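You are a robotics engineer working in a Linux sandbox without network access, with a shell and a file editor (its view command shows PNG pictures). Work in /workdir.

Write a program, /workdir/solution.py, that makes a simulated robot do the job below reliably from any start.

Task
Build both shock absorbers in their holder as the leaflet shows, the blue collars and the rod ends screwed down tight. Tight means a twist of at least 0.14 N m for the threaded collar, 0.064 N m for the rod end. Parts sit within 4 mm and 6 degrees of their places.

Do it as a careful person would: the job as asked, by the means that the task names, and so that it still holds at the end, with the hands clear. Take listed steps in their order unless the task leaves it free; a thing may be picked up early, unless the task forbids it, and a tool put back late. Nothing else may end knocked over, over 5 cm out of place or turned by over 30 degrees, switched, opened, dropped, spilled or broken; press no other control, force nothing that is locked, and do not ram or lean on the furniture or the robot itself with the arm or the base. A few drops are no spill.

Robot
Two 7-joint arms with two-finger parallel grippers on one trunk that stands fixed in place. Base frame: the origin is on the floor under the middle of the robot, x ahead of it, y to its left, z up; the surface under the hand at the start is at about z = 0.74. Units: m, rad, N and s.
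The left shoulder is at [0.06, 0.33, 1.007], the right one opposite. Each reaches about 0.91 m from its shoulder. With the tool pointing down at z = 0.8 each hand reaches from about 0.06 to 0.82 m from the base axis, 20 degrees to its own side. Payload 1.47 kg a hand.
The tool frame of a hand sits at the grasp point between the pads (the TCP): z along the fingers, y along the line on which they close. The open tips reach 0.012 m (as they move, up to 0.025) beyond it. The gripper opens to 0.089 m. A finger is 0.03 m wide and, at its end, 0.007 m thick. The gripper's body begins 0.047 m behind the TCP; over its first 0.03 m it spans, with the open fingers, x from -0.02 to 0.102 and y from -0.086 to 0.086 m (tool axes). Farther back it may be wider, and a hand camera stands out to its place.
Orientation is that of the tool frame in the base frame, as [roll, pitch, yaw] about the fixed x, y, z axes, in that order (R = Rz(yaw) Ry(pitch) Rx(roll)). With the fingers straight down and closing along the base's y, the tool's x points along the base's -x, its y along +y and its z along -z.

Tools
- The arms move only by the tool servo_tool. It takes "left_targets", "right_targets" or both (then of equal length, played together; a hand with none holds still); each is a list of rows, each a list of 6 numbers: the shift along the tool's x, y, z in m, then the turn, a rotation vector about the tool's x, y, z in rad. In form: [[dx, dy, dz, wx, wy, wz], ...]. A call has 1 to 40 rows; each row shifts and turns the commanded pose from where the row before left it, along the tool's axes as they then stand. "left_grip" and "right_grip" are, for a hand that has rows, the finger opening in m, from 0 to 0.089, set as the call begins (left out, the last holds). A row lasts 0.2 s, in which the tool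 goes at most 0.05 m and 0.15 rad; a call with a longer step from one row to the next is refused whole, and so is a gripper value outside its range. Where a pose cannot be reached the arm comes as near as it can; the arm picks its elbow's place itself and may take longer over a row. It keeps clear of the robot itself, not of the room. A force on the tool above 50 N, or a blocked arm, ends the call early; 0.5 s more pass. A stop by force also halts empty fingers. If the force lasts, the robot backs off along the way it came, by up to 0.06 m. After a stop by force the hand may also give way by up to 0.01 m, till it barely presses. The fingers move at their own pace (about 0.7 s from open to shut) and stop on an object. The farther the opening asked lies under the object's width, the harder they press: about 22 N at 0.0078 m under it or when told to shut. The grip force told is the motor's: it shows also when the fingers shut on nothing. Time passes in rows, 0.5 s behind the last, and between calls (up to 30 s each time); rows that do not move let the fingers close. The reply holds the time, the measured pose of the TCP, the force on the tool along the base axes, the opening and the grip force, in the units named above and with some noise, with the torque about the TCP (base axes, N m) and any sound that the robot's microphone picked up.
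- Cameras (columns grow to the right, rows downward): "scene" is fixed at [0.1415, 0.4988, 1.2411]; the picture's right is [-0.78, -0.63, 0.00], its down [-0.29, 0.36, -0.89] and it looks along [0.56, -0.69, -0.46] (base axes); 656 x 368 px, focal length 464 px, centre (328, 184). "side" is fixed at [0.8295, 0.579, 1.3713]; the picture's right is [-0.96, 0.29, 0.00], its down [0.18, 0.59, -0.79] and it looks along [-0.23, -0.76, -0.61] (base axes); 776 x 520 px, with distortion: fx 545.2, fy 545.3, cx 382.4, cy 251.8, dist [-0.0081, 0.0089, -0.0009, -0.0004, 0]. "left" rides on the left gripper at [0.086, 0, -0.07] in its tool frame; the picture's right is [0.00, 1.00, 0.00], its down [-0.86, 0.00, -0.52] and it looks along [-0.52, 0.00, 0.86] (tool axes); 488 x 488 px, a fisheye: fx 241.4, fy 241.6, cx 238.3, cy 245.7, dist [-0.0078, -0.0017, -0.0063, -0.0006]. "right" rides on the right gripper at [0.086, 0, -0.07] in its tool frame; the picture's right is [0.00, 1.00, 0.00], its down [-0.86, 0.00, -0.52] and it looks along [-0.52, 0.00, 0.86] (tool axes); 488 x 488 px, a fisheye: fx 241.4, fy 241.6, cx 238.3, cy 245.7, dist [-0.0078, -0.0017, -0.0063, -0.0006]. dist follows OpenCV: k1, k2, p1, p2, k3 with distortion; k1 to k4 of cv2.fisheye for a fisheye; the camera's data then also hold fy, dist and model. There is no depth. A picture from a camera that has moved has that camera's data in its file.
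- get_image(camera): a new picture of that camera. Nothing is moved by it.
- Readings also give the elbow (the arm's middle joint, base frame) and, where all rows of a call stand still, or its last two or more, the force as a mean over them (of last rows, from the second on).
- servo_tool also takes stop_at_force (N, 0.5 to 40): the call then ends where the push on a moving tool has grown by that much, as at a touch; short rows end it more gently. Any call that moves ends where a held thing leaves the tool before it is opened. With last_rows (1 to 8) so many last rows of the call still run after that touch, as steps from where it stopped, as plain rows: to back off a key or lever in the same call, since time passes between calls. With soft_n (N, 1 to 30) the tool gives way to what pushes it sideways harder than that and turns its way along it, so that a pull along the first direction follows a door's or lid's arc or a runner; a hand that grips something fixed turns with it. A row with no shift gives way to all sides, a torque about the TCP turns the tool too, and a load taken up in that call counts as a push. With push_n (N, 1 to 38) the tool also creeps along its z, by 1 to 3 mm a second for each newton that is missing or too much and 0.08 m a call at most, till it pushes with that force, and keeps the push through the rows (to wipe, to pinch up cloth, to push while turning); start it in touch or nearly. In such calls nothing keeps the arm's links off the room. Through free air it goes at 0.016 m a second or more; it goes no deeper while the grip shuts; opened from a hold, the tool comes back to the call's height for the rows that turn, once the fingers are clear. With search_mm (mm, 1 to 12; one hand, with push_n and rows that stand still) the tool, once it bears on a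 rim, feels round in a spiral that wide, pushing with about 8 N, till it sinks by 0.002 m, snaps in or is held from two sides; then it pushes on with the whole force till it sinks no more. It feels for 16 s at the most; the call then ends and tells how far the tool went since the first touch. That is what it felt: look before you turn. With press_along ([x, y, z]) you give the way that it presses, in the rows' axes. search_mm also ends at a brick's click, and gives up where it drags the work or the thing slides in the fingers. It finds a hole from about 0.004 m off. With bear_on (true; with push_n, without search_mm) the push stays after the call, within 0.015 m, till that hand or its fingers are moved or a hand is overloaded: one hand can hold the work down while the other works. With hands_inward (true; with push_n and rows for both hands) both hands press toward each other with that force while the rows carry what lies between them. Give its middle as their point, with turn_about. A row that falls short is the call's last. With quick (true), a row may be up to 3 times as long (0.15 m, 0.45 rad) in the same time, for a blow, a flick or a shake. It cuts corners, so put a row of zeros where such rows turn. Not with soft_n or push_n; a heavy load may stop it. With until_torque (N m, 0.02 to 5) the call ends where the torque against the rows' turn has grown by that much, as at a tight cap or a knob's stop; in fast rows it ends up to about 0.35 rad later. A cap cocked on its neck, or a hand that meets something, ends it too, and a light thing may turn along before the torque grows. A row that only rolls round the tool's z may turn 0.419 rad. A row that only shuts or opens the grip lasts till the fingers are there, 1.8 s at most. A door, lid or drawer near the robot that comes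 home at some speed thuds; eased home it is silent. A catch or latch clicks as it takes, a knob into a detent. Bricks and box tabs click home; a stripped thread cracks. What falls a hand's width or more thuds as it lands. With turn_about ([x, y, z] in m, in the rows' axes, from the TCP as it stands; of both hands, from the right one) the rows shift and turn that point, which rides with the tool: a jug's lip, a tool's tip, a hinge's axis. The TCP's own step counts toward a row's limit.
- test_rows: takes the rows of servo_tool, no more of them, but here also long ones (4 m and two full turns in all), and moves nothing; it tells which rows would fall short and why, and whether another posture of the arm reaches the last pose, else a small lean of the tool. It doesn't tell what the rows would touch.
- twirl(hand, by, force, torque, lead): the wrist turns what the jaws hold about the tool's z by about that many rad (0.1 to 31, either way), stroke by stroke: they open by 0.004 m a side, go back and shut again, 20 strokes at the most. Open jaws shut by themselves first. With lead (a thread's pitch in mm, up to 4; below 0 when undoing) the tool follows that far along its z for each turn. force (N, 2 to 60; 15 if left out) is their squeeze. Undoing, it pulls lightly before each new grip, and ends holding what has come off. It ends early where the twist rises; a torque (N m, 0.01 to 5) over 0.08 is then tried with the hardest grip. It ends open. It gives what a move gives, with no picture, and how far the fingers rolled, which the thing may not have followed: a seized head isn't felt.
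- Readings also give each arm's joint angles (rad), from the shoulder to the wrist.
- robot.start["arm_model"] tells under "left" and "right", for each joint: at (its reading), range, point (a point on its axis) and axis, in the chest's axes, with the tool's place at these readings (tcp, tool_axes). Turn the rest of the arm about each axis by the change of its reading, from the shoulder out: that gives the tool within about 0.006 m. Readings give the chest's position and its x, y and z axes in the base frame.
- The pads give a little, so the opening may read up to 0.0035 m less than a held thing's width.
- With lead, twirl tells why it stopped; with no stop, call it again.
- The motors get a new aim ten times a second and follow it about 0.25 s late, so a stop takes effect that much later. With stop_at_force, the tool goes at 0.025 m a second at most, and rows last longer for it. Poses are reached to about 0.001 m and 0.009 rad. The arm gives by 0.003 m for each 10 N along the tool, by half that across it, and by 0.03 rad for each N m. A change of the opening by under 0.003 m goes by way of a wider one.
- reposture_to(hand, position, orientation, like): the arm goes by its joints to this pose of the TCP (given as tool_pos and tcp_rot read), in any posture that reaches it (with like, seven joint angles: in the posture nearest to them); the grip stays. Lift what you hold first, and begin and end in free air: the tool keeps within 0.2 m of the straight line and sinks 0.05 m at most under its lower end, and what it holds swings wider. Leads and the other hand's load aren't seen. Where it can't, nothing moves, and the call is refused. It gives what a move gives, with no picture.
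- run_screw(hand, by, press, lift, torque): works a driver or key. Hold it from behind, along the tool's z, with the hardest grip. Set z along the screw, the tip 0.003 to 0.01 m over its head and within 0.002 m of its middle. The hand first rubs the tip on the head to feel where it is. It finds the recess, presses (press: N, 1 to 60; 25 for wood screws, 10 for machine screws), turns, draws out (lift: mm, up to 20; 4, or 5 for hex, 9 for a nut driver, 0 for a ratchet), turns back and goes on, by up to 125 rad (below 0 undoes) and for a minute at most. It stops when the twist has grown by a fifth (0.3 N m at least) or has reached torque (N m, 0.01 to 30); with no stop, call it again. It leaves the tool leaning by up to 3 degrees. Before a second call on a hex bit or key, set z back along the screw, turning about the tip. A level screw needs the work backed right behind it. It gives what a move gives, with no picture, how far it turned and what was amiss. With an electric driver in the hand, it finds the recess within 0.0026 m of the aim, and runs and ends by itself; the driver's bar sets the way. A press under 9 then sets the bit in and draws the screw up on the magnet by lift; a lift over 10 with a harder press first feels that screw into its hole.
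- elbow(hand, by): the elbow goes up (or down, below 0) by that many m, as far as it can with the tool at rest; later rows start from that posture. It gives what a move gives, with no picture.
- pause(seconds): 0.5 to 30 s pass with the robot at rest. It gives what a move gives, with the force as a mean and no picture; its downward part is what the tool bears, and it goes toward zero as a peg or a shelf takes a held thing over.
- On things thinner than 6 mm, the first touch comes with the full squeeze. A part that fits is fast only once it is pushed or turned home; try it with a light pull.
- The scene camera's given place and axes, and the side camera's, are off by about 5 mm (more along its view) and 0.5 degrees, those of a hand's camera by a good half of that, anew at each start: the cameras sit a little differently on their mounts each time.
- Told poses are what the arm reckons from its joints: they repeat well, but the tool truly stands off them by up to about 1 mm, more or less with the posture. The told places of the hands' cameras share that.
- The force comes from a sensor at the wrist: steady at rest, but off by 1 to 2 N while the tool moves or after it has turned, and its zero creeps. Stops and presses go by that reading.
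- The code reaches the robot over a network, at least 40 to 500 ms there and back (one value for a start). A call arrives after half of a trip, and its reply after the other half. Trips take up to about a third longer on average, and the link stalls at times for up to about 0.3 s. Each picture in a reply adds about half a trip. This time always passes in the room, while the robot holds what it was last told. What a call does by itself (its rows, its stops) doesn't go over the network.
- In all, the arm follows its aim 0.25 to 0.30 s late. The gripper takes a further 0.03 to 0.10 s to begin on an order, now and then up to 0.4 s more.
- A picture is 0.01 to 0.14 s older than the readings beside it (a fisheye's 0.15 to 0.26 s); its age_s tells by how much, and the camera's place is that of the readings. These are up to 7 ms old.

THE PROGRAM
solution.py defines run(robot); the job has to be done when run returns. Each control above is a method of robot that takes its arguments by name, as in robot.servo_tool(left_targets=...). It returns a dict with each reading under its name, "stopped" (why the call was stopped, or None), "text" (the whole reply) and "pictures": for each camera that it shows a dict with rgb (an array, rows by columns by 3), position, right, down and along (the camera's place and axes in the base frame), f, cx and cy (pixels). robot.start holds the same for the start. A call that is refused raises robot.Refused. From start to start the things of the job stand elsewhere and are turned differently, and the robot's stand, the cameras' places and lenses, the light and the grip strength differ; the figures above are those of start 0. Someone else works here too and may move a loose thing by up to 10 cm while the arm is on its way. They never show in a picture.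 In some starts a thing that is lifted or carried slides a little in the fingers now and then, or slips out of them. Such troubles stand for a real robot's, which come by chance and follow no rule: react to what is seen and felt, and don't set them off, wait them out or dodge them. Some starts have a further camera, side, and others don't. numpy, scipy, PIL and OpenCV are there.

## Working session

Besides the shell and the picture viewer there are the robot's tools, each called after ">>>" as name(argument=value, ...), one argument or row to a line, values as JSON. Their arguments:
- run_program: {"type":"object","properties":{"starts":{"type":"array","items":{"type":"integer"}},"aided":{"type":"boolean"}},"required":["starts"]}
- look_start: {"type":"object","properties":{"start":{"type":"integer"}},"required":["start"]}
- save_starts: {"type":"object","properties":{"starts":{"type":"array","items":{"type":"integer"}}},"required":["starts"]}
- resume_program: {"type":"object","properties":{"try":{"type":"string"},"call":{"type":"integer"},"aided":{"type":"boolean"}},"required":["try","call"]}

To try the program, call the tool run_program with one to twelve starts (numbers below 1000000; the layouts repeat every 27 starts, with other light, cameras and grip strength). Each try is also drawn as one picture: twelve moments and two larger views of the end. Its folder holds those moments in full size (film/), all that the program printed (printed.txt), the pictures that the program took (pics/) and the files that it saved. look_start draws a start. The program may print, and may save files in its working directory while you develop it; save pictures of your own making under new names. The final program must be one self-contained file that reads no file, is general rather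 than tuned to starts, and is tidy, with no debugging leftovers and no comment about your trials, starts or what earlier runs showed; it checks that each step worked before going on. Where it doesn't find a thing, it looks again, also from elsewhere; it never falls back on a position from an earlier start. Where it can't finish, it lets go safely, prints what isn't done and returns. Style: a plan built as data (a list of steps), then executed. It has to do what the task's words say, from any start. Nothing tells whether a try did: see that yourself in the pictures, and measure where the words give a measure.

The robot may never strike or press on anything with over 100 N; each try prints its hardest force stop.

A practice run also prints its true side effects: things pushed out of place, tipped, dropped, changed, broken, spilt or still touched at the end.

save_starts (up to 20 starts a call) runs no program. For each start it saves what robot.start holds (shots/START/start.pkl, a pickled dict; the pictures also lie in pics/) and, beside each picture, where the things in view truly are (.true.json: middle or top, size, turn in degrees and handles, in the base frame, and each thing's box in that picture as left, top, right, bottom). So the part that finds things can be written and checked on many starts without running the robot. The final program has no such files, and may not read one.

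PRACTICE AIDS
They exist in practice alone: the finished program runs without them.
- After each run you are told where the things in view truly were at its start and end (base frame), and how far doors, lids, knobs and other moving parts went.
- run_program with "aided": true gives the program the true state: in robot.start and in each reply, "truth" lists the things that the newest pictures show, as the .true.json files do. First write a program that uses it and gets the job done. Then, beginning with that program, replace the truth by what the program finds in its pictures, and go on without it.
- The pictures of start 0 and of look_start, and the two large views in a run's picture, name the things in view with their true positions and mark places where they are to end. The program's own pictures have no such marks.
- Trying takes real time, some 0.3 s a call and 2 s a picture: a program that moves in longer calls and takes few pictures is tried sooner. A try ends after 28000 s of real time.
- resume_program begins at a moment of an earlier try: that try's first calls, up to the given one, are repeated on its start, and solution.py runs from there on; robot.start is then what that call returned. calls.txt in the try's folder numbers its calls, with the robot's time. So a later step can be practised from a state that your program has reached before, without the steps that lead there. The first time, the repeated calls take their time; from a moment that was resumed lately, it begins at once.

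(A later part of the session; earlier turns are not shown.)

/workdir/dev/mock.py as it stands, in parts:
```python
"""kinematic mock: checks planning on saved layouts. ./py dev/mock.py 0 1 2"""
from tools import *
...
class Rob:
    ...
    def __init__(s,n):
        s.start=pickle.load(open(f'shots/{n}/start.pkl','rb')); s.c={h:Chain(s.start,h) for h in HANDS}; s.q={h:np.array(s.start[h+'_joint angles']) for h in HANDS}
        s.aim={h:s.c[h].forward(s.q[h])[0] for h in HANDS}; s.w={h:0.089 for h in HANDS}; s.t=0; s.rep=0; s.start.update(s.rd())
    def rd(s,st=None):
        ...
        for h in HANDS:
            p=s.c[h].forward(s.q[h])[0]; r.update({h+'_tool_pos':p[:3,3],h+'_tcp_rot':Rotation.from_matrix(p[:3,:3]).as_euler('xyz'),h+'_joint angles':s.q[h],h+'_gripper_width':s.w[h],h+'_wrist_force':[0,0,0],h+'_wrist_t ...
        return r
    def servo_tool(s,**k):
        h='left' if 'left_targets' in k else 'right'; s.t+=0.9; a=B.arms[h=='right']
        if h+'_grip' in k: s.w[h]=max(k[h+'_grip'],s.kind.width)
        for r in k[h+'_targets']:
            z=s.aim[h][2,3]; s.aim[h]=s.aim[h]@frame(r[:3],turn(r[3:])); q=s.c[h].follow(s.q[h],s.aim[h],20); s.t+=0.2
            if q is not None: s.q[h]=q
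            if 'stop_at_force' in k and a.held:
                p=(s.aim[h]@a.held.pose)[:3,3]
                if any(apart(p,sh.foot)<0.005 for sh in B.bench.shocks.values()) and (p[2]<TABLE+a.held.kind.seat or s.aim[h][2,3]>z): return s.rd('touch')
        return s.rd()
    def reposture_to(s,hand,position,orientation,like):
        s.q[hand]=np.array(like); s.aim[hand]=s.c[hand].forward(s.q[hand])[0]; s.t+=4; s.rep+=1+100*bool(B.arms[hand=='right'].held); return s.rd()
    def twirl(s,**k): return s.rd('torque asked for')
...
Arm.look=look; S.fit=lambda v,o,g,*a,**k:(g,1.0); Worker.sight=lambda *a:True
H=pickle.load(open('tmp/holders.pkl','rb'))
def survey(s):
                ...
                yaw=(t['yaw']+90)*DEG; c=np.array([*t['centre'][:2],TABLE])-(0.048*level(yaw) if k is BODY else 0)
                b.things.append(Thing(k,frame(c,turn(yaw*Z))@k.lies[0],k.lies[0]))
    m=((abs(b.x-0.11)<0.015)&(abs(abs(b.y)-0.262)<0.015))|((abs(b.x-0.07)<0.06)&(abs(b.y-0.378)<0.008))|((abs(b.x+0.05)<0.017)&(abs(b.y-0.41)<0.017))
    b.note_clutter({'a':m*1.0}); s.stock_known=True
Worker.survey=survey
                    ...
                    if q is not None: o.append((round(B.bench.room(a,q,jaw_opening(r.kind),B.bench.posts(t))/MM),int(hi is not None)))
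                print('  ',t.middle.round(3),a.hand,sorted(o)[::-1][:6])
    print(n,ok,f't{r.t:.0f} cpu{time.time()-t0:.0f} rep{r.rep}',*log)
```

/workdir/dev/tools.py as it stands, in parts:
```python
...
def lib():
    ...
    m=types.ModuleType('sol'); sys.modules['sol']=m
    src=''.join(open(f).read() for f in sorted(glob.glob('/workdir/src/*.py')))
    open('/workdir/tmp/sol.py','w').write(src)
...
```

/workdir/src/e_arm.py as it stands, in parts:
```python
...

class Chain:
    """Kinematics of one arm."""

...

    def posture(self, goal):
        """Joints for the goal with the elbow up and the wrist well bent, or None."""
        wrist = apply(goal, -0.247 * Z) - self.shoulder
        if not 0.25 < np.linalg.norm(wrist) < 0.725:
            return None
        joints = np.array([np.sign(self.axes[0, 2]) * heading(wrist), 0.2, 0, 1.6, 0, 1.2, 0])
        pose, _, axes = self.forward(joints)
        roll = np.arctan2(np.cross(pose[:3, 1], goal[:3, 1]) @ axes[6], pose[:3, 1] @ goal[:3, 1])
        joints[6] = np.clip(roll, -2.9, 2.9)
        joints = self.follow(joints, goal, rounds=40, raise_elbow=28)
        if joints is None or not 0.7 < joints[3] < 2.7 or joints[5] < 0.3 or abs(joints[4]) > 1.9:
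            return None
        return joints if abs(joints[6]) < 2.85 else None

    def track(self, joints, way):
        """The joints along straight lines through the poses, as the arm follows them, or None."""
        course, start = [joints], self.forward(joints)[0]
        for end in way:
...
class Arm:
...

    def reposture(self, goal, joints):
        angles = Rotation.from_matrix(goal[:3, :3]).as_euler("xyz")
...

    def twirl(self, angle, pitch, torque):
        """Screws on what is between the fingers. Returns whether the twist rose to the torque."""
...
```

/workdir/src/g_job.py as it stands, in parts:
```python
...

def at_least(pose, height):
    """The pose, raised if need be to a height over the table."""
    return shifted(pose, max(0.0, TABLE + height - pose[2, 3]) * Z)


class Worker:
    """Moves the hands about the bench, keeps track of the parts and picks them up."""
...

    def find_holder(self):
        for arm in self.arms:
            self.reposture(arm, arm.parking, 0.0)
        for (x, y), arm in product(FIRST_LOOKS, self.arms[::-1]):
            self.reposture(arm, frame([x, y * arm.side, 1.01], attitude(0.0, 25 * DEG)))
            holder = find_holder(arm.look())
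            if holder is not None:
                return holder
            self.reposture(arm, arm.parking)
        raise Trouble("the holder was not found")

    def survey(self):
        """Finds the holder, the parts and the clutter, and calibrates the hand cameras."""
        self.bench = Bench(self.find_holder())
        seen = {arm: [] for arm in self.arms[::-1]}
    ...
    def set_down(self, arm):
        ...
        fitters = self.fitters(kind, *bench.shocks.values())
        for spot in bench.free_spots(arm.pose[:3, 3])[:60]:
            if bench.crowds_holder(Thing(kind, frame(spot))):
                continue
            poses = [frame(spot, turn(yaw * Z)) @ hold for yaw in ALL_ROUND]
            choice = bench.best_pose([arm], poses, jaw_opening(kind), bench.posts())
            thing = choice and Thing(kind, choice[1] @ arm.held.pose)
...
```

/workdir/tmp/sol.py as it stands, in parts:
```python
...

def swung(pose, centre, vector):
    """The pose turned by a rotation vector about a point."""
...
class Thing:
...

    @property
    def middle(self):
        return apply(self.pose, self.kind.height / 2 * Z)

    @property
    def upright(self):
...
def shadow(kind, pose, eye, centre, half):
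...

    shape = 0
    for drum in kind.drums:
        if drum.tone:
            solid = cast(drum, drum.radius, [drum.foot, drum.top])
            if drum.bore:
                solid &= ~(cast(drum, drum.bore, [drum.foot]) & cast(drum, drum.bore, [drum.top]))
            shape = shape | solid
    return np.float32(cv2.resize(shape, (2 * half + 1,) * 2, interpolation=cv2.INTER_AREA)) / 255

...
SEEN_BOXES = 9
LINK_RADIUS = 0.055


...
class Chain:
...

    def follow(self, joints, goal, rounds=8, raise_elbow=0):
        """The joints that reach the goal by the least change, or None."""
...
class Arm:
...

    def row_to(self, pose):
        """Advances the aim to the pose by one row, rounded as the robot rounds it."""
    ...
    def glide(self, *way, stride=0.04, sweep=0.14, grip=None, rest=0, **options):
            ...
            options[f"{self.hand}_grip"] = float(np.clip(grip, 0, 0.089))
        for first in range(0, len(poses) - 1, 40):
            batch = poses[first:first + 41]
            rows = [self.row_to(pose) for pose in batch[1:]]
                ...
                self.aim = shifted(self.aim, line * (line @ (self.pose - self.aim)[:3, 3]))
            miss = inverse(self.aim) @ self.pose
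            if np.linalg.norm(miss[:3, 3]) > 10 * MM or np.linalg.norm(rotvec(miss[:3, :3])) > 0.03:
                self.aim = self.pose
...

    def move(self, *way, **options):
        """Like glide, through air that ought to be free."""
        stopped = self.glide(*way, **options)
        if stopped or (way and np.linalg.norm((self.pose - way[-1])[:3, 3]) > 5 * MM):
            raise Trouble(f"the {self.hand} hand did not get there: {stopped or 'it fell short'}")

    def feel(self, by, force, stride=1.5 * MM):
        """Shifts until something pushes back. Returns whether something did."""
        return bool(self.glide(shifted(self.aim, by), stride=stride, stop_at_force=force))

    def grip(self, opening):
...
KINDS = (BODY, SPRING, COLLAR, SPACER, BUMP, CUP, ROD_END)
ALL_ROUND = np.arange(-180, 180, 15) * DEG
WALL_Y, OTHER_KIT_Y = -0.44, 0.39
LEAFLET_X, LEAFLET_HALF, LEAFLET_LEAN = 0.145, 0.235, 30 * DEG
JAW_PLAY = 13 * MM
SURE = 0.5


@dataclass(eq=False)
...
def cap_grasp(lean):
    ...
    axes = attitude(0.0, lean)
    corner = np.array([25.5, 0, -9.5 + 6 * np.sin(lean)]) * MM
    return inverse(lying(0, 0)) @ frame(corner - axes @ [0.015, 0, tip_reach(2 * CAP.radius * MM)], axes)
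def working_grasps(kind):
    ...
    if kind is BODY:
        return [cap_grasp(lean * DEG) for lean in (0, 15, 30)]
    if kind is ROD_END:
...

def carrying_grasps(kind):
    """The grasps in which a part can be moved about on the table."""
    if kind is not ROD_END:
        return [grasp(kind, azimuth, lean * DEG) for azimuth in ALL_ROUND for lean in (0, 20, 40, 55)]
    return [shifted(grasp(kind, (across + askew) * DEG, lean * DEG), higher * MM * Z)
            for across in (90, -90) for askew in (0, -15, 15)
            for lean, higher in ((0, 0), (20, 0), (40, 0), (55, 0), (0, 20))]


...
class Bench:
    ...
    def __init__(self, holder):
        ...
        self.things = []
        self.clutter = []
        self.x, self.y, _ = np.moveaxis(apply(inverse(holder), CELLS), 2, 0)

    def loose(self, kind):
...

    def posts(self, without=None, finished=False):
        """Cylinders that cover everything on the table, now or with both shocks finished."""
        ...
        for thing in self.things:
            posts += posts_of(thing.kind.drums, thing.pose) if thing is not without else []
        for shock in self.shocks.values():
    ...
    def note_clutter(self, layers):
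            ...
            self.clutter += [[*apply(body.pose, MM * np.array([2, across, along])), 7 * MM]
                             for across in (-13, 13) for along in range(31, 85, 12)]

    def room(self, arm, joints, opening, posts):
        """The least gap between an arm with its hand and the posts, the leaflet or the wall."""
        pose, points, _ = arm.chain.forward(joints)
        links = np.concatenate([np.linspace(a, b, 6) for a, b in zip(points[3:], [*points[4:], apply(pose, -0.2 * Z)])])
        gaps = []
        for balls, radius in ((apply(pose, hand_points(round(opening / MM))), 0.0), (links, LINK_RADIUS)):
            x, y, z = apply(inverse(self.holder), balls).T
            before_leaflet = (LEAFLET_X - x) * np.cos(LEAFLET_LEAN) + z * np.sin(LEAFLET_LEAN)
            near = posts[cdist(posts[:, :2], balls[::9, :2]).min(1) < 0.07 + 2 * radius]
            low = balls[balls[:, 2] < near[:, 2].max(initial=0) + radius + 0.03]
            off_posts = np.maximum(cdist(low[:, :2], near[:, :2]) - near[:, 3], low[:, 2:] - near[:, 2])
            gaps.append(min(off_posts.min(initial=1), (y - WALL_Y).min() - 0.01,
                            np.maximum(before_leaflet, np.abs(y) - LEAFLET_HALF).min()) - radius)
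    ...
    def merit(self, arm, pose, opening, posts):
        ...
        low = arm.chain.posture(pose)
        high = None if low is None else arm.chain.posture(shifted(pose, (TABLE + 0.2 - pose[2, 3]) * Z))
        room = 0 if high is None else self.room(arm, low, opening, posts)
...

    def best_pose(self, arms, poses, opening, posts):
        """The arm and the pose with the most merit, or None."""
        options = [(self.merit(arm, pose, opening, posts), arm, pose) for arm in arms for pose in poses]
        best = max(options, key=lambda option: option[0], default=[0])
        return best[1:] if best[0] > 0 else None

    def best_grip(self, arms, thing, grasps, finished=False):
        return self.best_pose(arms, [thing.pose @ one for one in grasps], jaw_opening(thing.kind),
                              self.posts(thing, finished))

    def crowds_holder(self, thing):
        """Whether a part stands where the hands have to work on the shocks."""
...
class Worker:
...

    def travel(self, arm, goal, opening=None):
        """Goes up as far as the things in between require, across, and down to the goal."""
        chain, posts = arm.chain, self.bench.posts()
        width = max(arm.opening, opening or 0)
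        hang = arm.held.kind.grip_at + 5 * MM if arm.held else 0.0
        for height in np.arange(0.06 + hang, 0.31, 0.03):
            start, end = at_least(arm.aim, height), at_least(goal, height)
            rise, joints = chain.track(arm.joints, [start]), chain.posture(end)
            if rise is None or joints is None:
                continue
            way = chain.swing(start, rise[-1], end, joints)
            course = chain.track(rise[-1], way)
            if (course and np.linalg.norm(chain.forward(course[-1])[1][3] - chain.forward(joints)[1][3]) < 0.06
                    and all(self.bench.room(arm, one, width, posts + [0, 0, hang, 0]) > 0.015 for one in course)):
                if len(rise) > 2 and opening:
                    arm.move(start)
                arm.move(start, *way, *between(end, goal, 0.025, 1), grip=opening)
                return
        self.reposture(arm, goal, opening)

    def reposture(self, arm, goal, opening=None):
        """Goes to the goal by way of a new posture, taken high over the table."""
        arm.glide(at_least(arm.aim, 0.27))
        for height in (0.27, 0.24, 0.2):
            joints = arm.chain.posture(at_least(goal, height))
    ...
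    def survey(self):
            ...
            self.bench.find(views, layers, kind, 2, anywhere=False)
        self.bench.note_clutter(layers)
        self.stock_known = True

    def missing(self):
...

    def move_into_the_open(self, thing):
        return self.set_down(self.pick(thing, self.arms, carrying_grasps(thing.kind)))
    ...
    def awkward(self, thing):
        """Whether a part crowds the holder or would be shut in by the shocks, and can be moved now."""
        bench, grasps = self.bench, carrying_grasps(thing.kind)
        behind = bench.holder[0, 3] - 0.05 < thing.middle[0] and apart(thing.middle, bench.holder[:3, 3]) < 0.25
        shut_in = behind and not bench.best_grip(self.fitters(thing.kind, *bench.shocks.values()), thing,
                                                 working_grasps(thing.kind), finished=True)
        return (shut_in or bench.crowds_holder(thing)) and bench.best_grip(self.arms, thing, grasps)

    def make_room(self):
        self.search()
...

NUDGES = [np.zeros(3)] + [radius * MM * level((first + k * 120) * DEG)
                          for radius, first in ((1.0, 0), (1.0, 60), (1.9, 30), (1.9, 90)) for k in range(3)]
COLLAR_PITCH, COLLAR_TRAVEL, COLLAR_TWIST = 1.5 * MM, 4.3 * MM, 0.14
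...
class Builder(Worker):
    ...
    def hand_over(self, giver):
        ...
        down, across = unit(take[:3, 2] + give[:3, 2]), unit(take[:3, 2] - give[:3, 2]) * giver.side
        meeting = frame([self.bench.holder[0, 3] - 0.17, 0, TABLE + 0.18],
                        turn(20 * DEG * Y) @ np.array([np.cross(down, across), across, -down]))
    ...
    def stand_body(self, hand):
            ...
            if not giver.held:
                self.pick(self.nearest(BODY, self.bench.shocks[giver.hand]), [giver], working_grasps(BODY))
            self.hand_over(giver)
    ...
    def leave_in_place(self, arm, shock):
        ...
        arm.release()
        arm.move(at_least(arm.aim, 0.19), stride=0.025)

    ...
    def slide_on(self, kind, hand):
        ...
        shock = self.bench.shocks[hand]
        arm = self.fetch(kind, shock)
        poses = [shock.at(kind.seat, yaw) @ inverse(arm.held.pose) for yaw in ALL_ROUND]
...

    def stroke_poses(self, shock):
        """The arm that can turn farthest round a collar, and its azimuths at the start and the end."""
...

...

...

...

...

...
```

View /workdir/tmp/a.png

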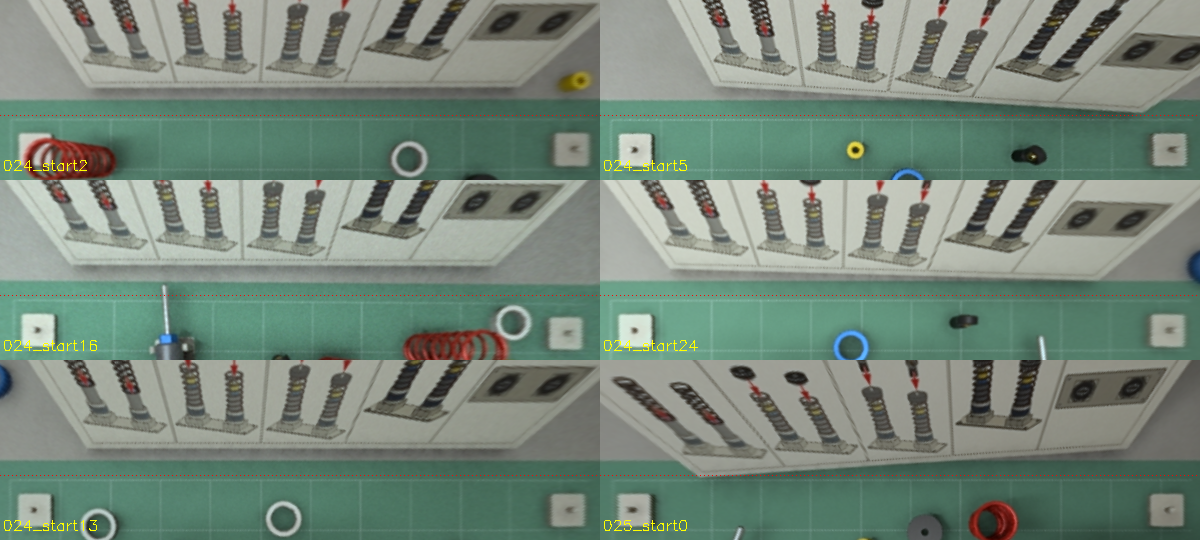

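```bash
cd /workdir && cat > dev/ed.py <<'EOF'
import glob,re
def sub(old,new,count=1):
    hits=[f for f in sorted(glob.glob('/workdir/src/*.py')) if old in open(f).read()]
    assert len(hits)==1,(len(hits),old[:80])
    s=open(hits[0]).read(); assert count==0 or s.count(old)==count,(s.count(old),old[:80])
    open(hits[0],'w').write(s.replace(old,new))
def redef(name,new):
    """replace function/method `name` (with its decorators) by text"""
    pat=re.compile(r'^((?: *@.*\n)*)( *)def '+name+r'\(.*\n(?:(?:\2 +.*|)\n)*',re.M)
    hits=[(f,m) for f in sorted(glob.glob('/workdir/src/*.py')) for m in pat.finditer(open(f).read())]
    assert len(hits)==1,(len(hits),name)
    f,m=hits[0]; s=open(f).read(); tail=m.group(0)[len(m.group(0).rstrip('\n')):]
    open(f,'w').write(s[:m.start()]+(new.strip('\n')+tail if new.strip() else '')+s[m.end():])
EOF
cat > tmp/e.py <<'EOF'
from ed import *
sub('''    shape = 0
    for drum in kind.drums:
        if drum.tone:
            solid = cast(drum, drum.radius, [drum.foot, drum.top])
            if drum.bore:
                solid &= ~(cast(drum, drum.bore, [drum.foot]) & cast(drum, drum.bore, [drum.top]))
            shape = shape | solid
''','''    def depth(drum):
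        return np.linalg.norm(apply(pose @ drum.place, (drum.foot + drum.top) / 2 * MM * Z) - eye)

    shape = 0
    for drum in sorted(kind.drums, key=depth, reverse=True):
        solid = cast(drum, drum.radius, [drum.foot, drum.top])
        if drum.bore:
            solid &= ~(cast(drum, drum.bore, [drum.foot]) & cast(drum, drum.bore, [drum.top]))
        shape = shape | solid if drum.tone else shape & ~solid
''')
sub('''        links = np.concatenate([np.linspace(a, b, 6) for a, b in zip(points[3:], [*points[4:], apply(pose, -0.2 * Z)])])
''','''        spine = [points[3] - ELBOW_BULGE * axes[3], points[4] - WRIST_BULGE * axes[5],
                 points[5] + WRIST_BULGE * axes[5], points[6], apply(pose, -0.2 * Z)]
        links = np.linspace(spine[:-1], spine[1:], 5).reshape(-1, 3)
''')
sub("        pose, points, _ = arm.chain.forward(joints)\n        spine","        pose, points, axes = arm.chain.forward(joints)\n        spine")
sub("LINK_RADIUS = 0.055\n","LINK_RADIUS, ELBOW_BULGE, WRIST_BULGE = 0.055, 0.075, 0.02\n")
sub("cdist(posts[:, :2], balls[::9, :2])","cdist(posts[:, :2], balls[::-9, :2])")
sub("(y - WALL_Y).min() - 0.01,","(y - WALL_Y).min() - 0.006,")
sub("for along in range(31, 85, 12)]","for along in range(36, 85, 11)]")
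sub("corner = np.array([25.5, 0,","corner = np.array([25, 0,")
sub("LEAFLET_X, LEAFLET_HALF, LEAFLET_LEAN = 0.145, 0.235, 30 * DEG","LEAFLET_X, LEAFLET_HALF, LEAFLET_LEAN = 0.14, 0.225, 30 * DEG")
sub("before_leaflet = (LEAFLET_X - x)","before_leaflet = (self.leaflet - x)")
sub("        self.clutter = []\n","        self.clutter = []\n        self.leaflet = LEAFLET_X\n")
sub("    def room(self,",'''    def note_leaflet(self, layers):
        """Notes how far behind the holder the mat lies bare; the leaflet stands no nearer."""
        pale = (layers["plate"] > 0.5) & (np.abs(self.y) < LEAFLET_HALF) & ~footprint(self.posts(), 0.012)
        pale = ndimage.binary_opening(pale, np.ones((2, 12))) & (self.x > LEAFLET_X)
        self.leaflet = self.x[pale].min(initial=LEAFLET_X + 0.022)

    def room(self,''')
sub("        self.bench.note_clutter(layers)\n","        self.bench.note_clutter(layers)\n        self.bench.note_leaflet(top_view(views, 0.0))\n")
redef('travel','''
    def travel(self, arm, goal, opening=None):
        """Goes up as far as the things in between require, across, and down to the goal."""
        chain, bench = arm.chain, self.bench
        width = max(arm.opening, opening or 0)
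        hang = arm.held.kind.grip_at + 5 * MM if arm.held else 0.0
        posts = bench.posts() + [0, 0, hang, 0]
        for height in np.arange(0.06 + hang, 0.31, 0.03):
            start, end = at_least(arm.aim, height), at_least(goal, height)
            rise, joints = chain.track(arm.joints, [start]), chain.posture(end)
            if rise is None or joints is None:
                continue
            way = chain.swing(start, rise[-1], end, joints)
            course = chain.track(rise[-1], way)
            descent = course and chain.track(course[-1], [goal])
            if (descent and np.linalg.norm(chain.elbow(course[-1]) - chain.elbow(joints)) < 0.06
                    and bench.room(arm, descent[-1], width, posts[:0]) > 0
                    and all(bench.room(arm, one, width, posts) > 0.012 for one in course[1:])):
                if len(rise) > 2 and opening:
                    arm.move(start)
                arm.move(*between(arm.aim, start, 0.025, 1), *way, *between(end, goal, 0.025, 1), grip=opening)
                return
        self.reposture(arm, goal, opening)
''')
sub("    def follow(self,",'''    def elbow(self, joints):
        return self.forward(joints)[1][3]

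    def follow(self,''')
sub('''        for first in range(0, len(poses) - 1, 40):
            batch = poses[first:first + 41]''','''        for begin in range(0, len(poses) - 1, 40):
            batch = poses[begin:begin + 41]''')
redef('move','''
    def move(self, *way, **options):
        """Like glide, through air that ought to be free."""
        stopped = self.glide(*way, **options)
        if not stopped and 1.5 * MM < self.lag < 10 * MM:
            self.aim = self.pose
            stopped = self.glide(way[-1])
        if stopped or np.linalg.norm((self.pose - way[-1])[:3, 3]) > 5 * MM:
            raise Trouble(f"the {self.hand} hand did not get there: {stopped or 'it fell short'}")
''')
sub('''            miss = inverse(self.aim) @ self.pose
            if np.linalg.norm(miss[:3, 3]) > 10 * MM or np.linalg.norm(rotvec(miss[:3, :3])) > 0.03:''','''            if self.lag > 10 * MM or np.linalg.norm(rotvec(self.aim[:3, :3].T @ self.pose[:3, :3])) > 0.03:''')
sub("    def row_to(self,",'''    @property
    def lag(self):
        return np.linalg.norm((self.pose - self.aim)[:3, 3])

    def row_to(self,''')
sub('''level((first + k * 120) * DEG)
                          for radius, first in''','''level((phase + k * 120) * DEG)
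                          for radius, phase in''')
redef('tighten_collar','''
    def tighten_collar(self, hand):
        """Turns the collar down stroke by stroke, until it stands against more than the twist asked for."""
        shock = self.bench.shocks[hand]
        arm, start, end = self.stroke_poses(shock)
        seat, sunk, snug, opening = shock.at(COLLAR.seat), 0.0, False, COLLAR.width + 9 * MM

        def pose(angle):
            depth = min(sunk + COLLAR_PITCH * angle / (2 * np.pi), COLLAR_TRAVEL - 0.7 * MM)
            return shifted(seat, -depth * Z) @ grasp(COLLAR, start - angle, 40 * DEG)

        def arc(begin, finish, step):
            return [pose(angle) for angle in np.linspace(begin, finish, int(abs(finish - begin) / step) + 2)[1:]]

        def twist():
            return (arm.reading("wrist_torque") + np.cross(arm.pose[:3, 3] - seat[:3, 3], arm.force))[2]

        self.visit(arm, at_least(pose(0), 0.18), opening)
        arm.move(shifted(pose(0), 0.015 * Z), stride=0.015)
        arm.glide(pose(0), stride=3 * MM, stop_at_force=5)
        for _ in range(int(6 * np.pi / (start - end)) + 14):
            free = arm.force
            arm.grip(COLLAR.width - 3 * MM)
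            if not -2 * MM < arm.opening - COLLAR.width < 3 * MM:
                arm.grip(opening)
                raise Trouble("the fingers missed the collar")
            across = arm.aim[:3, 1]
            seat = shifted(seat, np.clip((arm.force - free) @ across, -3, 3) * 0.3 * MM * across)
            hardest = relaxed = twist()
            if snug:
                for angle in np.arange(4, 25, 2.5) * DEG:
                    arm.glide(pose(angle), rest=2, grip=0.0)
                    hardest = max(hardest, twist())
                    if hardest - relaxed > 1.5 * COLLAR_TWIST:
                        break
            stopped = not snug and arm.glide(*arc(0, start - end, 0.1), grip=0.0, until_torque=1.2 * COLLAR_TWIST)
            arm.grip(opening)
            if hardest - (relaxed + twist()) / 2 > 1.25 * COLLAR_TWIST:
                arm.move(at_least(arm.aim, 0.19), stride=0.02)
                return
            turned = wrapped(start - heading(arm.aim[:3, 0]))
            sunk, snug = sunk + COLLAR_PITCH * turned / (2 * np.pi), bool(stopped)
            arm.move(*arc(turned, 0, 0.135))
        raise Trouble("the collar did not get tight")
''')
sub("    def posts(self, without=None, finished=False):","    def posts(self, without=(), finished=False):")
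sub("if thing is not without else []","if thing not in without else []")
redef('best_grip','''
    def best_grip(self, arms, thing, grasps, finished=False, without=()):
        return self.best_pose(arms, [thing.pose @ one for one in grasps], jaw_opening(thing.kind),
                              self.posts([thing, *without], finished))
''')
redef('fetch','''
    def free_up(self, thing, arms):
        """Moves a part, or those that shut it in, until it can be gripped for its shock. Returns the part."""
        bench, grasps = self.bench, working_grasps(thing.kind)
        for _ in range(4):
            if bench.best_grip(arms, thing, grasps):
                break
            around = sorted((one for one in bench.things if apart(one.middle, thing.pose[:3, 3]) < 0.13),
                            key=lambda one: apart(one.middle, thing.pose[:3, 3]))
            movable = [one for one in around if self.movable(one)]
            helpful = [one for one in movable if one is thing or bench.best_grip(arms, thing, grasps, without=[one])]
            for one in (helpful + movable)[:1]:
                moved = self.move_into_the_open(one)
                thing = moved if one is thing else thing
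        return thing

    def fetch(self, kind, shock, arms):
        """Picks up the part that lies on a shock's side. Returns the arm that holds it."""
        return self.pick(self.free_up(self.nearest(kind, shock), arms), arms, working_grasps(kind))
''')
sub("    def move_into_the_open(self,",'''    def movable(self, thing):
        return thing.kind is not BODY and self.bench.best_grip(self.arms, thing, carrying_grasps(thing.kind))

    def move_into_the_open(self,''')
sub("        bench, grasps = self.bench, carrying_grasps(thing.kind)\n        behind","        bench = self.bench\n        behind")
sub("and bench.best_grip(self.arms, thing, grasps)\n\n    def make_room","and self.movable(thing)\n\n    def make_room")
sub("self.pick(self.nearest(BODY, self.bench.shocks[giver.hand]), [giver], working_grasps(BODY))","self.fetch(BODY, self.bench.shocks[giver.hand], [giver])")
sub("arm = self.fetch(kind, shock)","arm = self.fetch(kind, shock, self.fitters(kind, shock))")
sub("arm = self.fetch(ROD_END, shock)","arm = self.fetch(ROD_END, shock, self.fitters(ROD_END, shock))")
sub("- 0.17, 0, TABLE + 0.18],","- 0.17, 0.04, TABLE + 0.18],")
EOF
./py tmp/e.py && ./py - <<'EOF'
import pickle
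H=pickle.load(open('tmp/holders.pkl','rb')); H[19]=(0.63,-0.06); pickle.dump(H,open('tmp/holders.pkl','wb'))
s=open('dev/mock.py').read()
s=s.replace("0.2*(s.w[h]<0.036)","0.3*s.tw").replace("s.rep=0;","s.rep=0; s.tw=0; s.wall=(1,'');")
s=s.replace("        if h+'_grip' in k:","        s.tw=k.get(h+'_grip')==0 and len(k[h+'_targets'])>2\n        if h+'_grip' in k:")
s=s.replace("            if q is not None: s.q[h]=q\n","            if q is not None: s.q[h]=q; s.gap(h,q)\n")
s=s.replace("        return s.rd()\n    def rep","        return s.rd('torque' if 'until_torque' in k else None)\n    def gap(s,h,q):\n        p,pts,ax=s.c[h].forward(q); s.wall=min(s.wall,(round((pts[3]-0.086*ax[3])[1]-0.043-H[n][1]+0.44,3),cur))\n    def rep")
s=s.replace("        s.q[hand]=np.array(like);","        [s.gap(hand,q) for q in np.linspace(s.q[hand],like,10)]\n        s.q[hand]=np.array(like);")
s=s.replace("b.things.append(Thing(k,frame(c,","b.things.append(Thing(k,frame(b.ground(c),").replace("s.stock_known=True","s.stock_known=True; b.leaflet=0.16 if n not in (0,5) else 0.143")
s=s.replace("rep{r.rep}'","rep{r.rep} wall{r.wall[0]} {r.wall[1][:16]}'")
open('dev/mock.py','w').write(s)
EOF
(./py dev/mock.py $(seq 0 13) > tmp/m1.txt 2>&1 &) ; ./py dev/mock.py $(seq 14 26) > tmp/m2.txt 2>&1; sleep 15; cat tmp/m1.txt tmp/m2.txt | cut -c1-200
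```

```text
0 True t739 cpu11 rep308 wall0.033 make room spr sto cup r-10..-70 r115..50 end*
1 True t676 cpu11 rep512 wall0.009 look over the be r-5..-70 r135..55 end*
stand the left body: there is no room to grip the shock body
stand the left body: there is no room to grip the shock body
Traceback (most recent call last):
  File "/workdir/dev/mock.py", line 70, in <module>
    if q is not None: o.append((round(B.bench.room(a,q,jaw_opening(r.kind),B.bench.posts(t))/MM),int(hi is not None)))
                                                                           ~~~~~~~~~~~~~^^^
  File "/workdir/tmp/sol.py", line 915, in posts
    posts += posts_of(thing.kind.drums, thing.pose) if thing not in without else []
                                                       ^^^^^^^^^^^^^^^^^^^^
TypeError: argument of type 'Thing' is not iterable
14 True t694 cpu11 rep209 wall0.011 fit the right pr spr end end r-5..-70 r135..55
15 True t733 cpu13 rep312 wall0.019 look over the be spr spr end r-5..-70 r135..55 end*
stand the right body: there is no room to grip the shock body
stand the right body: there is no room to grip the shock body
Traceback (most recent call last):
  File "/workdir/dev/mock.py", line 70, in <module>
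    if q is not None: o.append((round(B.bench.room(a,q,jaw_opening(r.kind),B.bench.posts(t))/MM),int(hi is not None)))
                                                                           ~~~~~~~~~~~~~^^^
  File "/workdir/tmp/sol.py", line 915, in posts
    posts += posts_of(thing.kind.drums, thing.pose) if thing not in without else []
                                                       ^^^^^^^^^^^^^^^^^^^^
TypeError: argument of type 'Thing' is not iterable
```

```bash
cd /workdir && ./py - <<'EOF'
s=open('dev/mock.py').read()
s=s.replace("o.append((round(B.bench.room(a,q,jaw_opening(r.kind),B.bench.posts(t))/MM),int(hi is not None)))","o.append((*[round(B.bench.room(a,q,jaw_opening(r.kind),p)/MM) for p in (B.bench.posts([t]),B.bench.posts(B.bench.things),B.bench.posts()[:0])],int(hi is not None)))")
s=s.replace("sorted(o)[::-1][:6]","round(heading(t.pose[:3,2])/DEG),sorted(o)[::-1][:4]")
open('dev/mock.py','w').write(s)
EOF
(./py dev/mock.py $(seq 2 13) > tmp/m1.txt 2>&1 &) ; ./py dev/mock.py $(seq 16 26) > tmp/m2.txt 2>&1; sleep 25; cat tmp/m1.txt tmp/m2.txt | uniq | cut -c1-200
```

```text
stand the left body: there is no room to grip the shock body
   [0.525 0.011 0.762] left -27 [(6, 6, 232, 1)]
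   [0.525 0.011 0.762] right -27 [(6, 6, 260, 1), (6, 6, 249, 1), (6, 6, 232, 1)]
   [ 0.584 -0.28   0.762] left 7 []
   [ 0.584 -0.28   0.762] right 7 [(-3, 6, 97, 1)]
2 False t218 cpu9 rep3 wall0.02 stand the left b spr* spr* spr* spr* spr* spr* spr* spr*
3 True t680 cpu10 rep214 wall0.019 look over the be cup r-5..-70 r135..55
4 True t696 cpu11 rep212 wall0.01 look over the be end r-5..-70 r135..55
fit the right collar: there is no room to grip the threaded collar
   [ 0.874 -0.351  0.744] left 0 []
   [ 0.874 -0.351  0.744] right 0 [(0, 0, 0, 1), (-6, -6, -6, 1), (-24, -24, -24, 1), (-31, -31, -31, 1)]
5 False t321 cpu7 rep107 wall0.017 look over the be spr col end r-5..-70
6 True t695 cpu11 rep114 wall0.016 look over the be spr sto r-10..-95 r135..45
7 True t698 cpu12 rep309 wall0.088 stand the left b spr cup end r-10..-95 r135..45
8 True t683 cpu9 rep213 wall0.096 stand the left b r-10..-95 r135..45 end*
9 True t679 cpu10 rep309 wall0.012 look over the be spr r-5..-70 r135..55
10 True t671 cpu10 rep107 wall0.015 look over the be spr end r-5..-80 r135..50
start the right rod end: there is no room to grip the rod end
   [ 0.783 -0.262  0.756] left 0 []
   [ 0.783 -0.262  0.756] right 0 [(-2, -2, -1, 1), (-7, -7, -7, 1), (-7, -7, -7, 1), (-12, -12, -12, 1)]
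11 False t669 cpu12 rep111 wall0.019 look over the be spr end r-5..-70 r135..55
12 True t693 cpu11 rep315 wall0.017 look over the be spr end r-5..-70 r135..55
13 True t693 cpu11 rep314 wall0.005 look over the be spa r-5..-70 r135..55
stand the right body: there is no room to grip the shock body
   [ 0.715 -0.033  0.762] left 5 [(6, 6, 67, 0), (0, 0, 102, 1), (-5, -5, 108, 1)]
   [ 0.715 -0.033  0.762] right 5 [(6, 6, 67, 1), (0, 0, 102, 1)]
16 False t357 cpu16 rep5 wall0.104 make room spr spr end sto* col* spr* spr* spr* spr* spr* spr*
17 True t648 cpu11 rep210 wall0.009 look over the be sto r-5..-70 r135..55
18 True t680 cpu11 rep110 wall0.004 look over the be spr end r-5..-70 r135..55
start the right rod end: there is no room to grip the rod end
   [ 0.812 -0.307  0.756] left 0 []
   [ 0.812 -0.307  0.756] right 0 [(-8, -8, -8, 1), (-9, -9, -9, 1), (-18, -18, -18, 1)]
19 False t692 cpu12 rep315 wall0.019 look over the be spr spa end r-5..-70 r135..55
20 True t670 cpu12 rep312 wall0.009 look over the be spr* r-5..-70 r135..55
tighten the right collar: the right hand can't reach that far
21 False t341 cpu6 rep7 wall-0.039 look over the be spr end r-5..-70 r135..55 r135..55
22 True t721 cpu12 rep516 wall0.013 look over the be spr end r-5..-70 r135..55
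23 True t703 cpu11 rep315 wall0.013 look over the be spr end r-5..-70 r135..55
24 True t705 cpu11 rep210 wall0.019 look over the be end r-5..-70 col* r135..55 end*
25 True t710 cpu12 rep110 wall0.003 fit the right pr spr spr r-5..-70 r135..55
26 True t689 cpu11 rep110 wall0.002 stand the left b spr end r-5..-70 r135..55
```

```bash
cd /workdir && cat > tmp/e.py <<'EOF'
from ed import *
redef('follow','''
    def follow(self, joints, goal, rounds=8, shoulder_turn=None):
        """The joints that reach the goal by the least change, or else with the first one as given; or None."""
        for i in range(rounds):
            pose, points, axes = self.forward(joints)
            error = np.r_[goal[:3, 3] - pose[:3, 3], 0.3 * rotvec(goal[:3, :3] @ pose[:3, :3].T)]
            slopes = np.r_[np.cross(axes, pose[:3, 3] - points).T, 0.3 * axes.T]
            wish = np.zeros(7)
            if shoulder_turn is not None and i < 0.7 * rounds:
                wish[0] = 1.6 * (shoulder_turn - joints[0])
            step = wish + slopes.T @ np.linalg.solve(slopes @ slopes.T + 1e-4 * np.eye(6), error - slopes @ wish)
            if np.linalg.norm(error) < 0.3 * MM and np.abs(step).max() < 0.01:
                return joints
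            joints = np.clip(joints + step / max(1, np.abs(step).max() / 0.4), self.low + 0.08, self.high - 0.08)
        return None
''')
redef('posture','''
    def posture(self, goal):
        """Joints for the goal with the elbow up and tucked in and the wrist well bent, or None."""
        wrist = apply(goal, -0.247 * Z) - self.shoulder
        if not 0.25 < np.linalg.norm(wrist) < 0.725:
            return None
        side, sense = np.sign(self.shoulder[1]), np.sign(self.axes[0, 2])
        tuck = side * np.clip(0.15 + side * heading(wrist), 0, 0.18) * ramp(np.hypot(*wrist[:2]), 0.36, 0.48)
        joints = np.array([sense * heading(wrist), 0.2, 0, 1.6, 0, 1.2, 0])
        pose, _, axes = self.forward(joints)
        roll = np.arctan2(np.cross(pose[:3, 1], goal[:3, 1]) @ axes[6], pose[:3, 1] @ goal[:3, 1])
        joints[6] = np.clip(roll, -2.9, 2.9)
        joints = self.follow(joints, goal, rounds=40, shoulder_turn=joints[0] - sense * tuck)
        if joints is None or not 0.5 < joints[3] < 2.7 or joints[5] < 0.3 or abs(joints[4]) > 1.9:
            return None
        return joints if abs(joints[6]) < 2.85 else None
''')
redef('elbow','')
redef('swing','''
    def sweep(self, start, end):
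        """Joints at even steps from one posture to another."""
        return np.linspace(start, end, int(np.abs((end - start) * LEVERS).max() / 0.025) + 3)[1:]
''')
sub("class Chain:",'''LEVERS = np.array([0.7, 0.7, 0.5, 0.5, 0.3, 0.3, 0.12])


class Chain:''')
s=open('src/e_arm.py').read(); a=s.index("    def reposture("); b=s.index("    def twirl(")
open('src/e_arm.py','w').write(s[:a]+'''    def rise(self, height):
        if self.aim[2, 3] < TABLE + height - 2 * MM:
            self.move(at_least(self.aim, height), stride=0.025)

    def swing(self, goal):
        """Goes to the goal by the joints, ending in its usual posture."""
        joints = self.chain.posture(goal)
        angles = Rotation.from_matrix(goal[:3, :3]).as_euler("xyz")
        try:
            stopped = self.link("reposture_to", hand=self.hand, position=goal[:3, 3].tolist(),
                                orientation=angles.tolist(), like=joints.tolist())["stopped"]
        except Trouble:
            self.move(*[self.chain.forward(one)[0] for one in self.chain.sweep(self.joints, joints)[:-1]], goal)
            return
        self.aim = self.pose
        self.check_hold()
        if stopped:
            raise Trouble(f"the {self.hand} arm was stopped: {stopped}")

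'''+s[b:])
redef('at_least','')
sub("def swung(",'''def at_least(pose, height):
    """The pose, raised if need be to a height over the table."""
    return shifted(pose, max(0.0, TABLE + height - pose[2, 3]) * Z)


def swung(''')
redef('reposture','')
redef('travel','''
    def route(self, arm, joints, goal, width):
        """The least heights from which and to which an arm can swing on its way to the goal, or None."""
        chain, bench = arm.chain, self.bench
        hang = arm.held.kind.grip_at + 5 * MM if arm.held else 0.0
        posts = np.vstack([bench.posts(), [0, 0, TABLE, 2]]) + [0, 0, hang, 0]
        heights = hang + np.array([0.06, 0.09, 0.12, 0.15, 0.19, 0.23, 0.28])
        rises = {height: chain.track(joints, [at_least(chain.forward(joints)[0], height)]) for height in heights}
        ends = {height: chain.posture(at_least(goal, height)) for height in heights}
        for up, down in sorted(product(heights, heights), key=np.linalg.norm):
            descent = ends[down] is not None and rises[up] and chain.track(ends[down], [goal])
            if (descent and all(bench.room(arm, one[-1], width, posts[:0]) > 0 for one in (rises[up], descent))
                    and all(bench.room(arm, one, width, posts) > 0.012
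                            for one in chain.sweep(rises[up][-1], ends[down]))):
                return up, down
        return None

    def travel(self, arm, goal, opening=None):
        """Goes up, swings across and comes down to the goal; if need be, by way of a high place."""
        width = max(arm.opening, opening or 0)
        for stop in (goal, frame([0.47, 0.2 * arm.side, 1.06], attitude(0.0, 0.0)), goal):
            heights = self.route(arm, arm.joints, stop, width)
            if heights:
                arm.rise(heights[0])
                arm.swing(at_least(stop, heights[1]))
            if heights and stop is goal:
                if opening or arm.aim[2, 3] > goal[2, 3] + 2 * MM:
                    arm.move(goal, stride=0.025, grip=opening)
                return
        raise Trouble(f"the {arm.hand} hand has no clear way")
''')
redef('find_holder','') if False else None
s=open('src/g_job.py').read(); a=s.index("    def find_holder("); b=s.index("    def survey(")
open('src/g_job.py','w').write(s[:a]+'''    def find_holder(self):
        for arm in self.arms:
            arm.rise(0.26)
            arm.swing(arm.parking)
            arm.grip(0.0)
        for (x, y), arm in product(FIRST_LOOKS, self.arms[::-1]):
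            arm.swing(frame([x, y * arm.side, 1.01], attitude(0.0, 25 * DEG)))
            holder = find_holder(arm.look())
            if holder is not None:
                return holder
            arm.swing(arm.parking)
        raise Trouble("the holder was not found")

'''+s[b:])
sub("near = posts[cdist(posts[:, :2], balls[::-9, :2]).min(1) < 0.07 + 2 * radius]","near = posts[cdist(posts[:, :2], balls[::-9, :2]).min(1) < posts[:, 3] + 0.05 + 2 * radius]")
sub("ALL_ROUND = np.arange(-180, 180, 15) * DEG","ALL_ROUND = np.arange(-180, 180, 5) * DEG")
sub("arm.chain.posture(shifted(pose, (TABLE + 0.2 - pose[2, 3]) * Z))","arm.chain.posture(at_least(pose, 0.185))")
redef('best_pose','''
    def best_pose(self, arms, poses, opening, posts):
        """The arm and the pose with the most merit, or None. Of many poses, every third is tried first."""
        best = [0.0]
        for some in (poses[::3], poses[1::3] + poses[2::3]) if len(poses) > 9 else [poses]:
            options = [(self.merit(arm, pose, opening, posts), arm, pose) for arm in arms for pose in some]
            best = max([best, *options], key=first)
            if best[0] > GOOD_MERIT:
                break
        return best[1:] or None
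''')
sub("SURE = 0.5\n","SURE = 0.5\nGOOD_MERIT = 2.8\n")
redef('carrying_grasps','''
def carrying_grasps(kind):
    """The grasps in which a part can be moved about on the table."""
    grasps = [grasp(kind, azimuth, lean * DEG) for lean in (0, 20, 40, 58) for azimuth in ALL_ROUND]
    if kind is ROD_END:
        grasps += [shifted(one, 0.02 * Z) for one in working_grasps(kind)]
    return grasps
''')
sub("for lean in (0, 15, 30)]","for lean in (0, 8, 16, 30)]")
redef('free_spots','''
    def free_spots(self, kind, near):
        """Open places for a part on the table before the holder, the roomy and near ones first."""
        spots = apply(self.holder, list(product(np.arange(-0.26, -0.07, 0.02), np.arange(-0.28, 0.29, 0.02), [0])))
        spots[:, 2] = TABLE
        posts = np.vstack([self.posts(), *[[*body.pose[:3, 3], kind.height] for body in self.loose(BODY)]])
        room = (cdist(spots[:, :2], posts[:, :2]) - posts[:, 3] - 0.3 * (posts[:, 2] - TABLE)).min(1)
        order = np.argsort(0.03 * apart(spots.T, near) - np.minimum(room, 0.045 + 0.5 * kind.height))
        return spots[order][room[order] > 0.022]
''')
sub("bench.free_spots(arm.pose[:3, 3])","bench.free_spots(kind, arm.pose[:3, 3])")
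sub("for yaw in ALL_ROUND]\n            return any(","for yaw in ALL_ROUND[::3]]\n            return any(")
redef('stroke_poses','''
    def stroke_poses(self, shock):
        """The arm that can turn farthest round a collar, and its azimuths at the start and the end."""
        posts = self.bench.posts()
        posts = posts[apart(posts.T, shock.foot) > MM]
        poses = [shock.at(COLLAR.seat) @ grasp(COLLAR, azimuth, 40 * DEG) for azimuth in ALL_ROUND]
        arcs = []
        for arm in self.arms:
            free = [self.bench.merit(arm, pose, jaw_opening(COLLAR), posts) > 1.9 for pose in poses]
            arcs += [(arm, *ALL_ROUND[run][[-1, 0]]) for run in ndimage.find_objects(ndimage.label(free)[0])]
        arcs = [arc for arc in arcs if arc[1] - arc[2] > 20 * DEG]
        if not arcs:
            raise Trouble("there is no room to turn the collar")
        return max(arcs, key=lambda arc: arc[1] - arc[2])
''')
sub("arm.move(at_least(arm.aim, 0.19), stride=0.02)","arm.rise(0.18)")
sub("arm.move(at_least(arm.aim, 0.19), stride=0.025)","arm.rise(0.18)")
sub("arm.move(at_least(arm.aim, 0.215), stride=0.02)","arm.rise(0.21)")
EOF
./py tmp/e.py; cat > mockall <<'EOF'
#!/bin/bash
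cd /workdir; ./py dev/mock.py $(seq 0 13) > tmp/m1.txt 2>&1 & ./py dev/mock.py $(seq 14 26) > tmp/m2.txt 2>&1; wait; cat tmp/m1.txt tmp/m2.txt | uniq | cut -c1-200
EOF
chmod +x mockall; sed -i 's/s.q\[hand\]=np.array(like); s.aim/s.t+=1.14*np.abs(s.q[hand]-like).max()-3.1; s.q[hand]=np.array(like); s.aim/; s/ rep{r.rep}//' dev/mock.py; ./mockall
```

```text
Traceback (most recent call last):
  File "/workdir/dev/mock.py", line 63, in <module>
    if not carry_out(B,st): ok=False; break
           ~~~~~~~~~^^^^^^
  File "/workdir/tmp/sol.py", line 1521, in carry_out
    step.action(builder, *step.arguments)
    ~~~~~~~~~~~^^^^^^^^^^^^^^^^^^^^^^^^^^
  File "/workdir/dev/mock.py", line 38, in survey
    for a in s.arms: s.reposture(a,a.parking)
                     ^^^^^^^^^^^
AttributeError: 'Builder' object has no attribute 'reposture'
Traceback (most recent call last):
  File "/workdir/dev/mock.py", line 63, in <module>
    if not carry_out(B,st): ok=False; break
           ~~~~~~~~~^^^^^^
  File "/workdir/tmp/sol.py", line 1521, in carry_out
    step.action(builder, *step.arguments)
    ~~~~~~~~~~~^^^^^^^^^^^^^^^^^^^^^^^^^^
  File "/workdir/dev/mock.py", line 38, in survey
    for a in s.arms: s.reposture(a,a.parking)
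                     ^^^^^^^^^^^
AttributeError: 'Builder' object has no attribute 'reposture'
```

```bash
cd /workdir && sed -i 's/s.reposture(a,a.parking)/a.swing(a.parking)/' dev/mock.py; ./mockall
```

```text
0 True t648 cpu13 wall0.082 take the hands a spr sto cup r-10..-70 r120..50 end*
1 True t587 cpu13 wall0.009 look over the be r-5..-75 r135..55 end*
2 True t575 cpu11 wall0.063 fit the right bu spr* r-10..-85 r140..50
3 True t575 cpu11 wall0.022 fit the right pr cup r-5..-75 r135..55
4 True t582 cpu11 wall0.01 look over the be end r-5..-75 r135..55
fit the right collar: the right hand has no clear way
   [ 0.874 -0.351  0.744] left 0 []
   [ 0.874 -0.351  0.744] right 0 [(12, 12, 12, 1), (11, 11, 11, 1), (9, 9, 9, 1), (5, 5, 5, 1)]
5 False t260 cpu12 wall0.038 make room spr col end r-5..-75
6 True t587 cpu13 wall0.016 look over the be spr sto r-15..-95 r140..45
7 True t610 cpu14 wall0.109 fit the right bu spr cup end r-15..-95 r140..45
8 True t581 cpu10 wall0.11 fit the right sp r-15..-95 r140..45 end*
9 True t574 cpu10 wall0.012 look over the be spr r-5..-75 r135..55
10 True t596 cpu12 wall0.015 look over the be spr end r-10..-85 r140..50
start the right rod end: there is no room to grip the rod end
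   [ 0.783 -0.262  0.756] left 0 []
   [ 0.783 -0.262  0.756] right 0 [(1, 1, 1, 1), (-2, -2, -2, 1), (-4, -4, -4, 1), (-5, -5, -5, 1)]
11 False t572 cpu18 wall0.035 fit the right co spr end r-5..-75 r135..55
12 True t598 cpu13 wall0.02 look over the be spr end r-5..-75 r135..55
13 True t580 cpu11 wall0.005 look over the be spa r-5..-75 r135..55
14 True t617 cpu12 wall0.015 look over the be spr end end r-5..-75 r135..55
15 True t653 cpu15 wall0.031 take the hands a spr spr end r-5..-75 r135..55 end*
16 True t609 cpu13 wall0.106 fit the right bu spr spr end r-15..-95 r140..45
17 True t564 cpu10 wall0.009 look over the be sto r-5..-75 r135..55
18 True t589 cpu11 wall0.004 look over the be spr end r-5..-75 r135..55
start the right rod end: there is no room to grip the rod end
   [ 0.812 -0.307  0.756] left 0 []
   [ 0.812 -0.307  0.756] right 0 [(0, 0, 0, 1), (-1, -1, -1, 1), (-2, -2, -2, 1), (-2, -2, -2, 1)]
19 False t588 cpu16 wall0.034 fit the right co spr spa end r-5..-75 r135..55
20 True t568 cpu13 wall0.009 look over the be spr* r-5..-75 r135..55
fit the right collar: the right hand has no clear way
   [ 0.54  -0.444  0.744] left 0 []
   [ 0.54  -0.444  0.744] right 0 [(27, 28, 28, 1), (26, 30, 30, 1), (26, 26, 26, 1), (24, 24, 24, 1)]
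21 False t239 cpu10 wall-0.039 look over the be spr end r-5..-75
22 True t608 cpu13 wall0.013 look over the be spr end r-5..-75 r135..55
23 True t614 cpu13 wall0.013 look over the be spr end r-5..-75 r135..55
24 True t591 cpu11 wall0.015 fit the right co end r-5..-75 r135..55 end*
25 True t597 cpu12 wall0.019 fit the right sp spr spr r-5..-75 r135..55
fit the right collar: the right hand has no clear way
   [ 0.495 -0.294  0.744] left 0 [(46, 47, 113, 1), (44, 52, 114, 1), (44, 44, 113, 1), (42, 57, 114, 1)]
   [ 0.495 -0.294  0.744] right 0 [(121, 121, 121, 1), (92, 127, 127, 1), (79, 132, 132, 1), (69, 138, 138, 1)]
26 False t228 cpu9 wall0.013 look over the be spr r-5..-75
```

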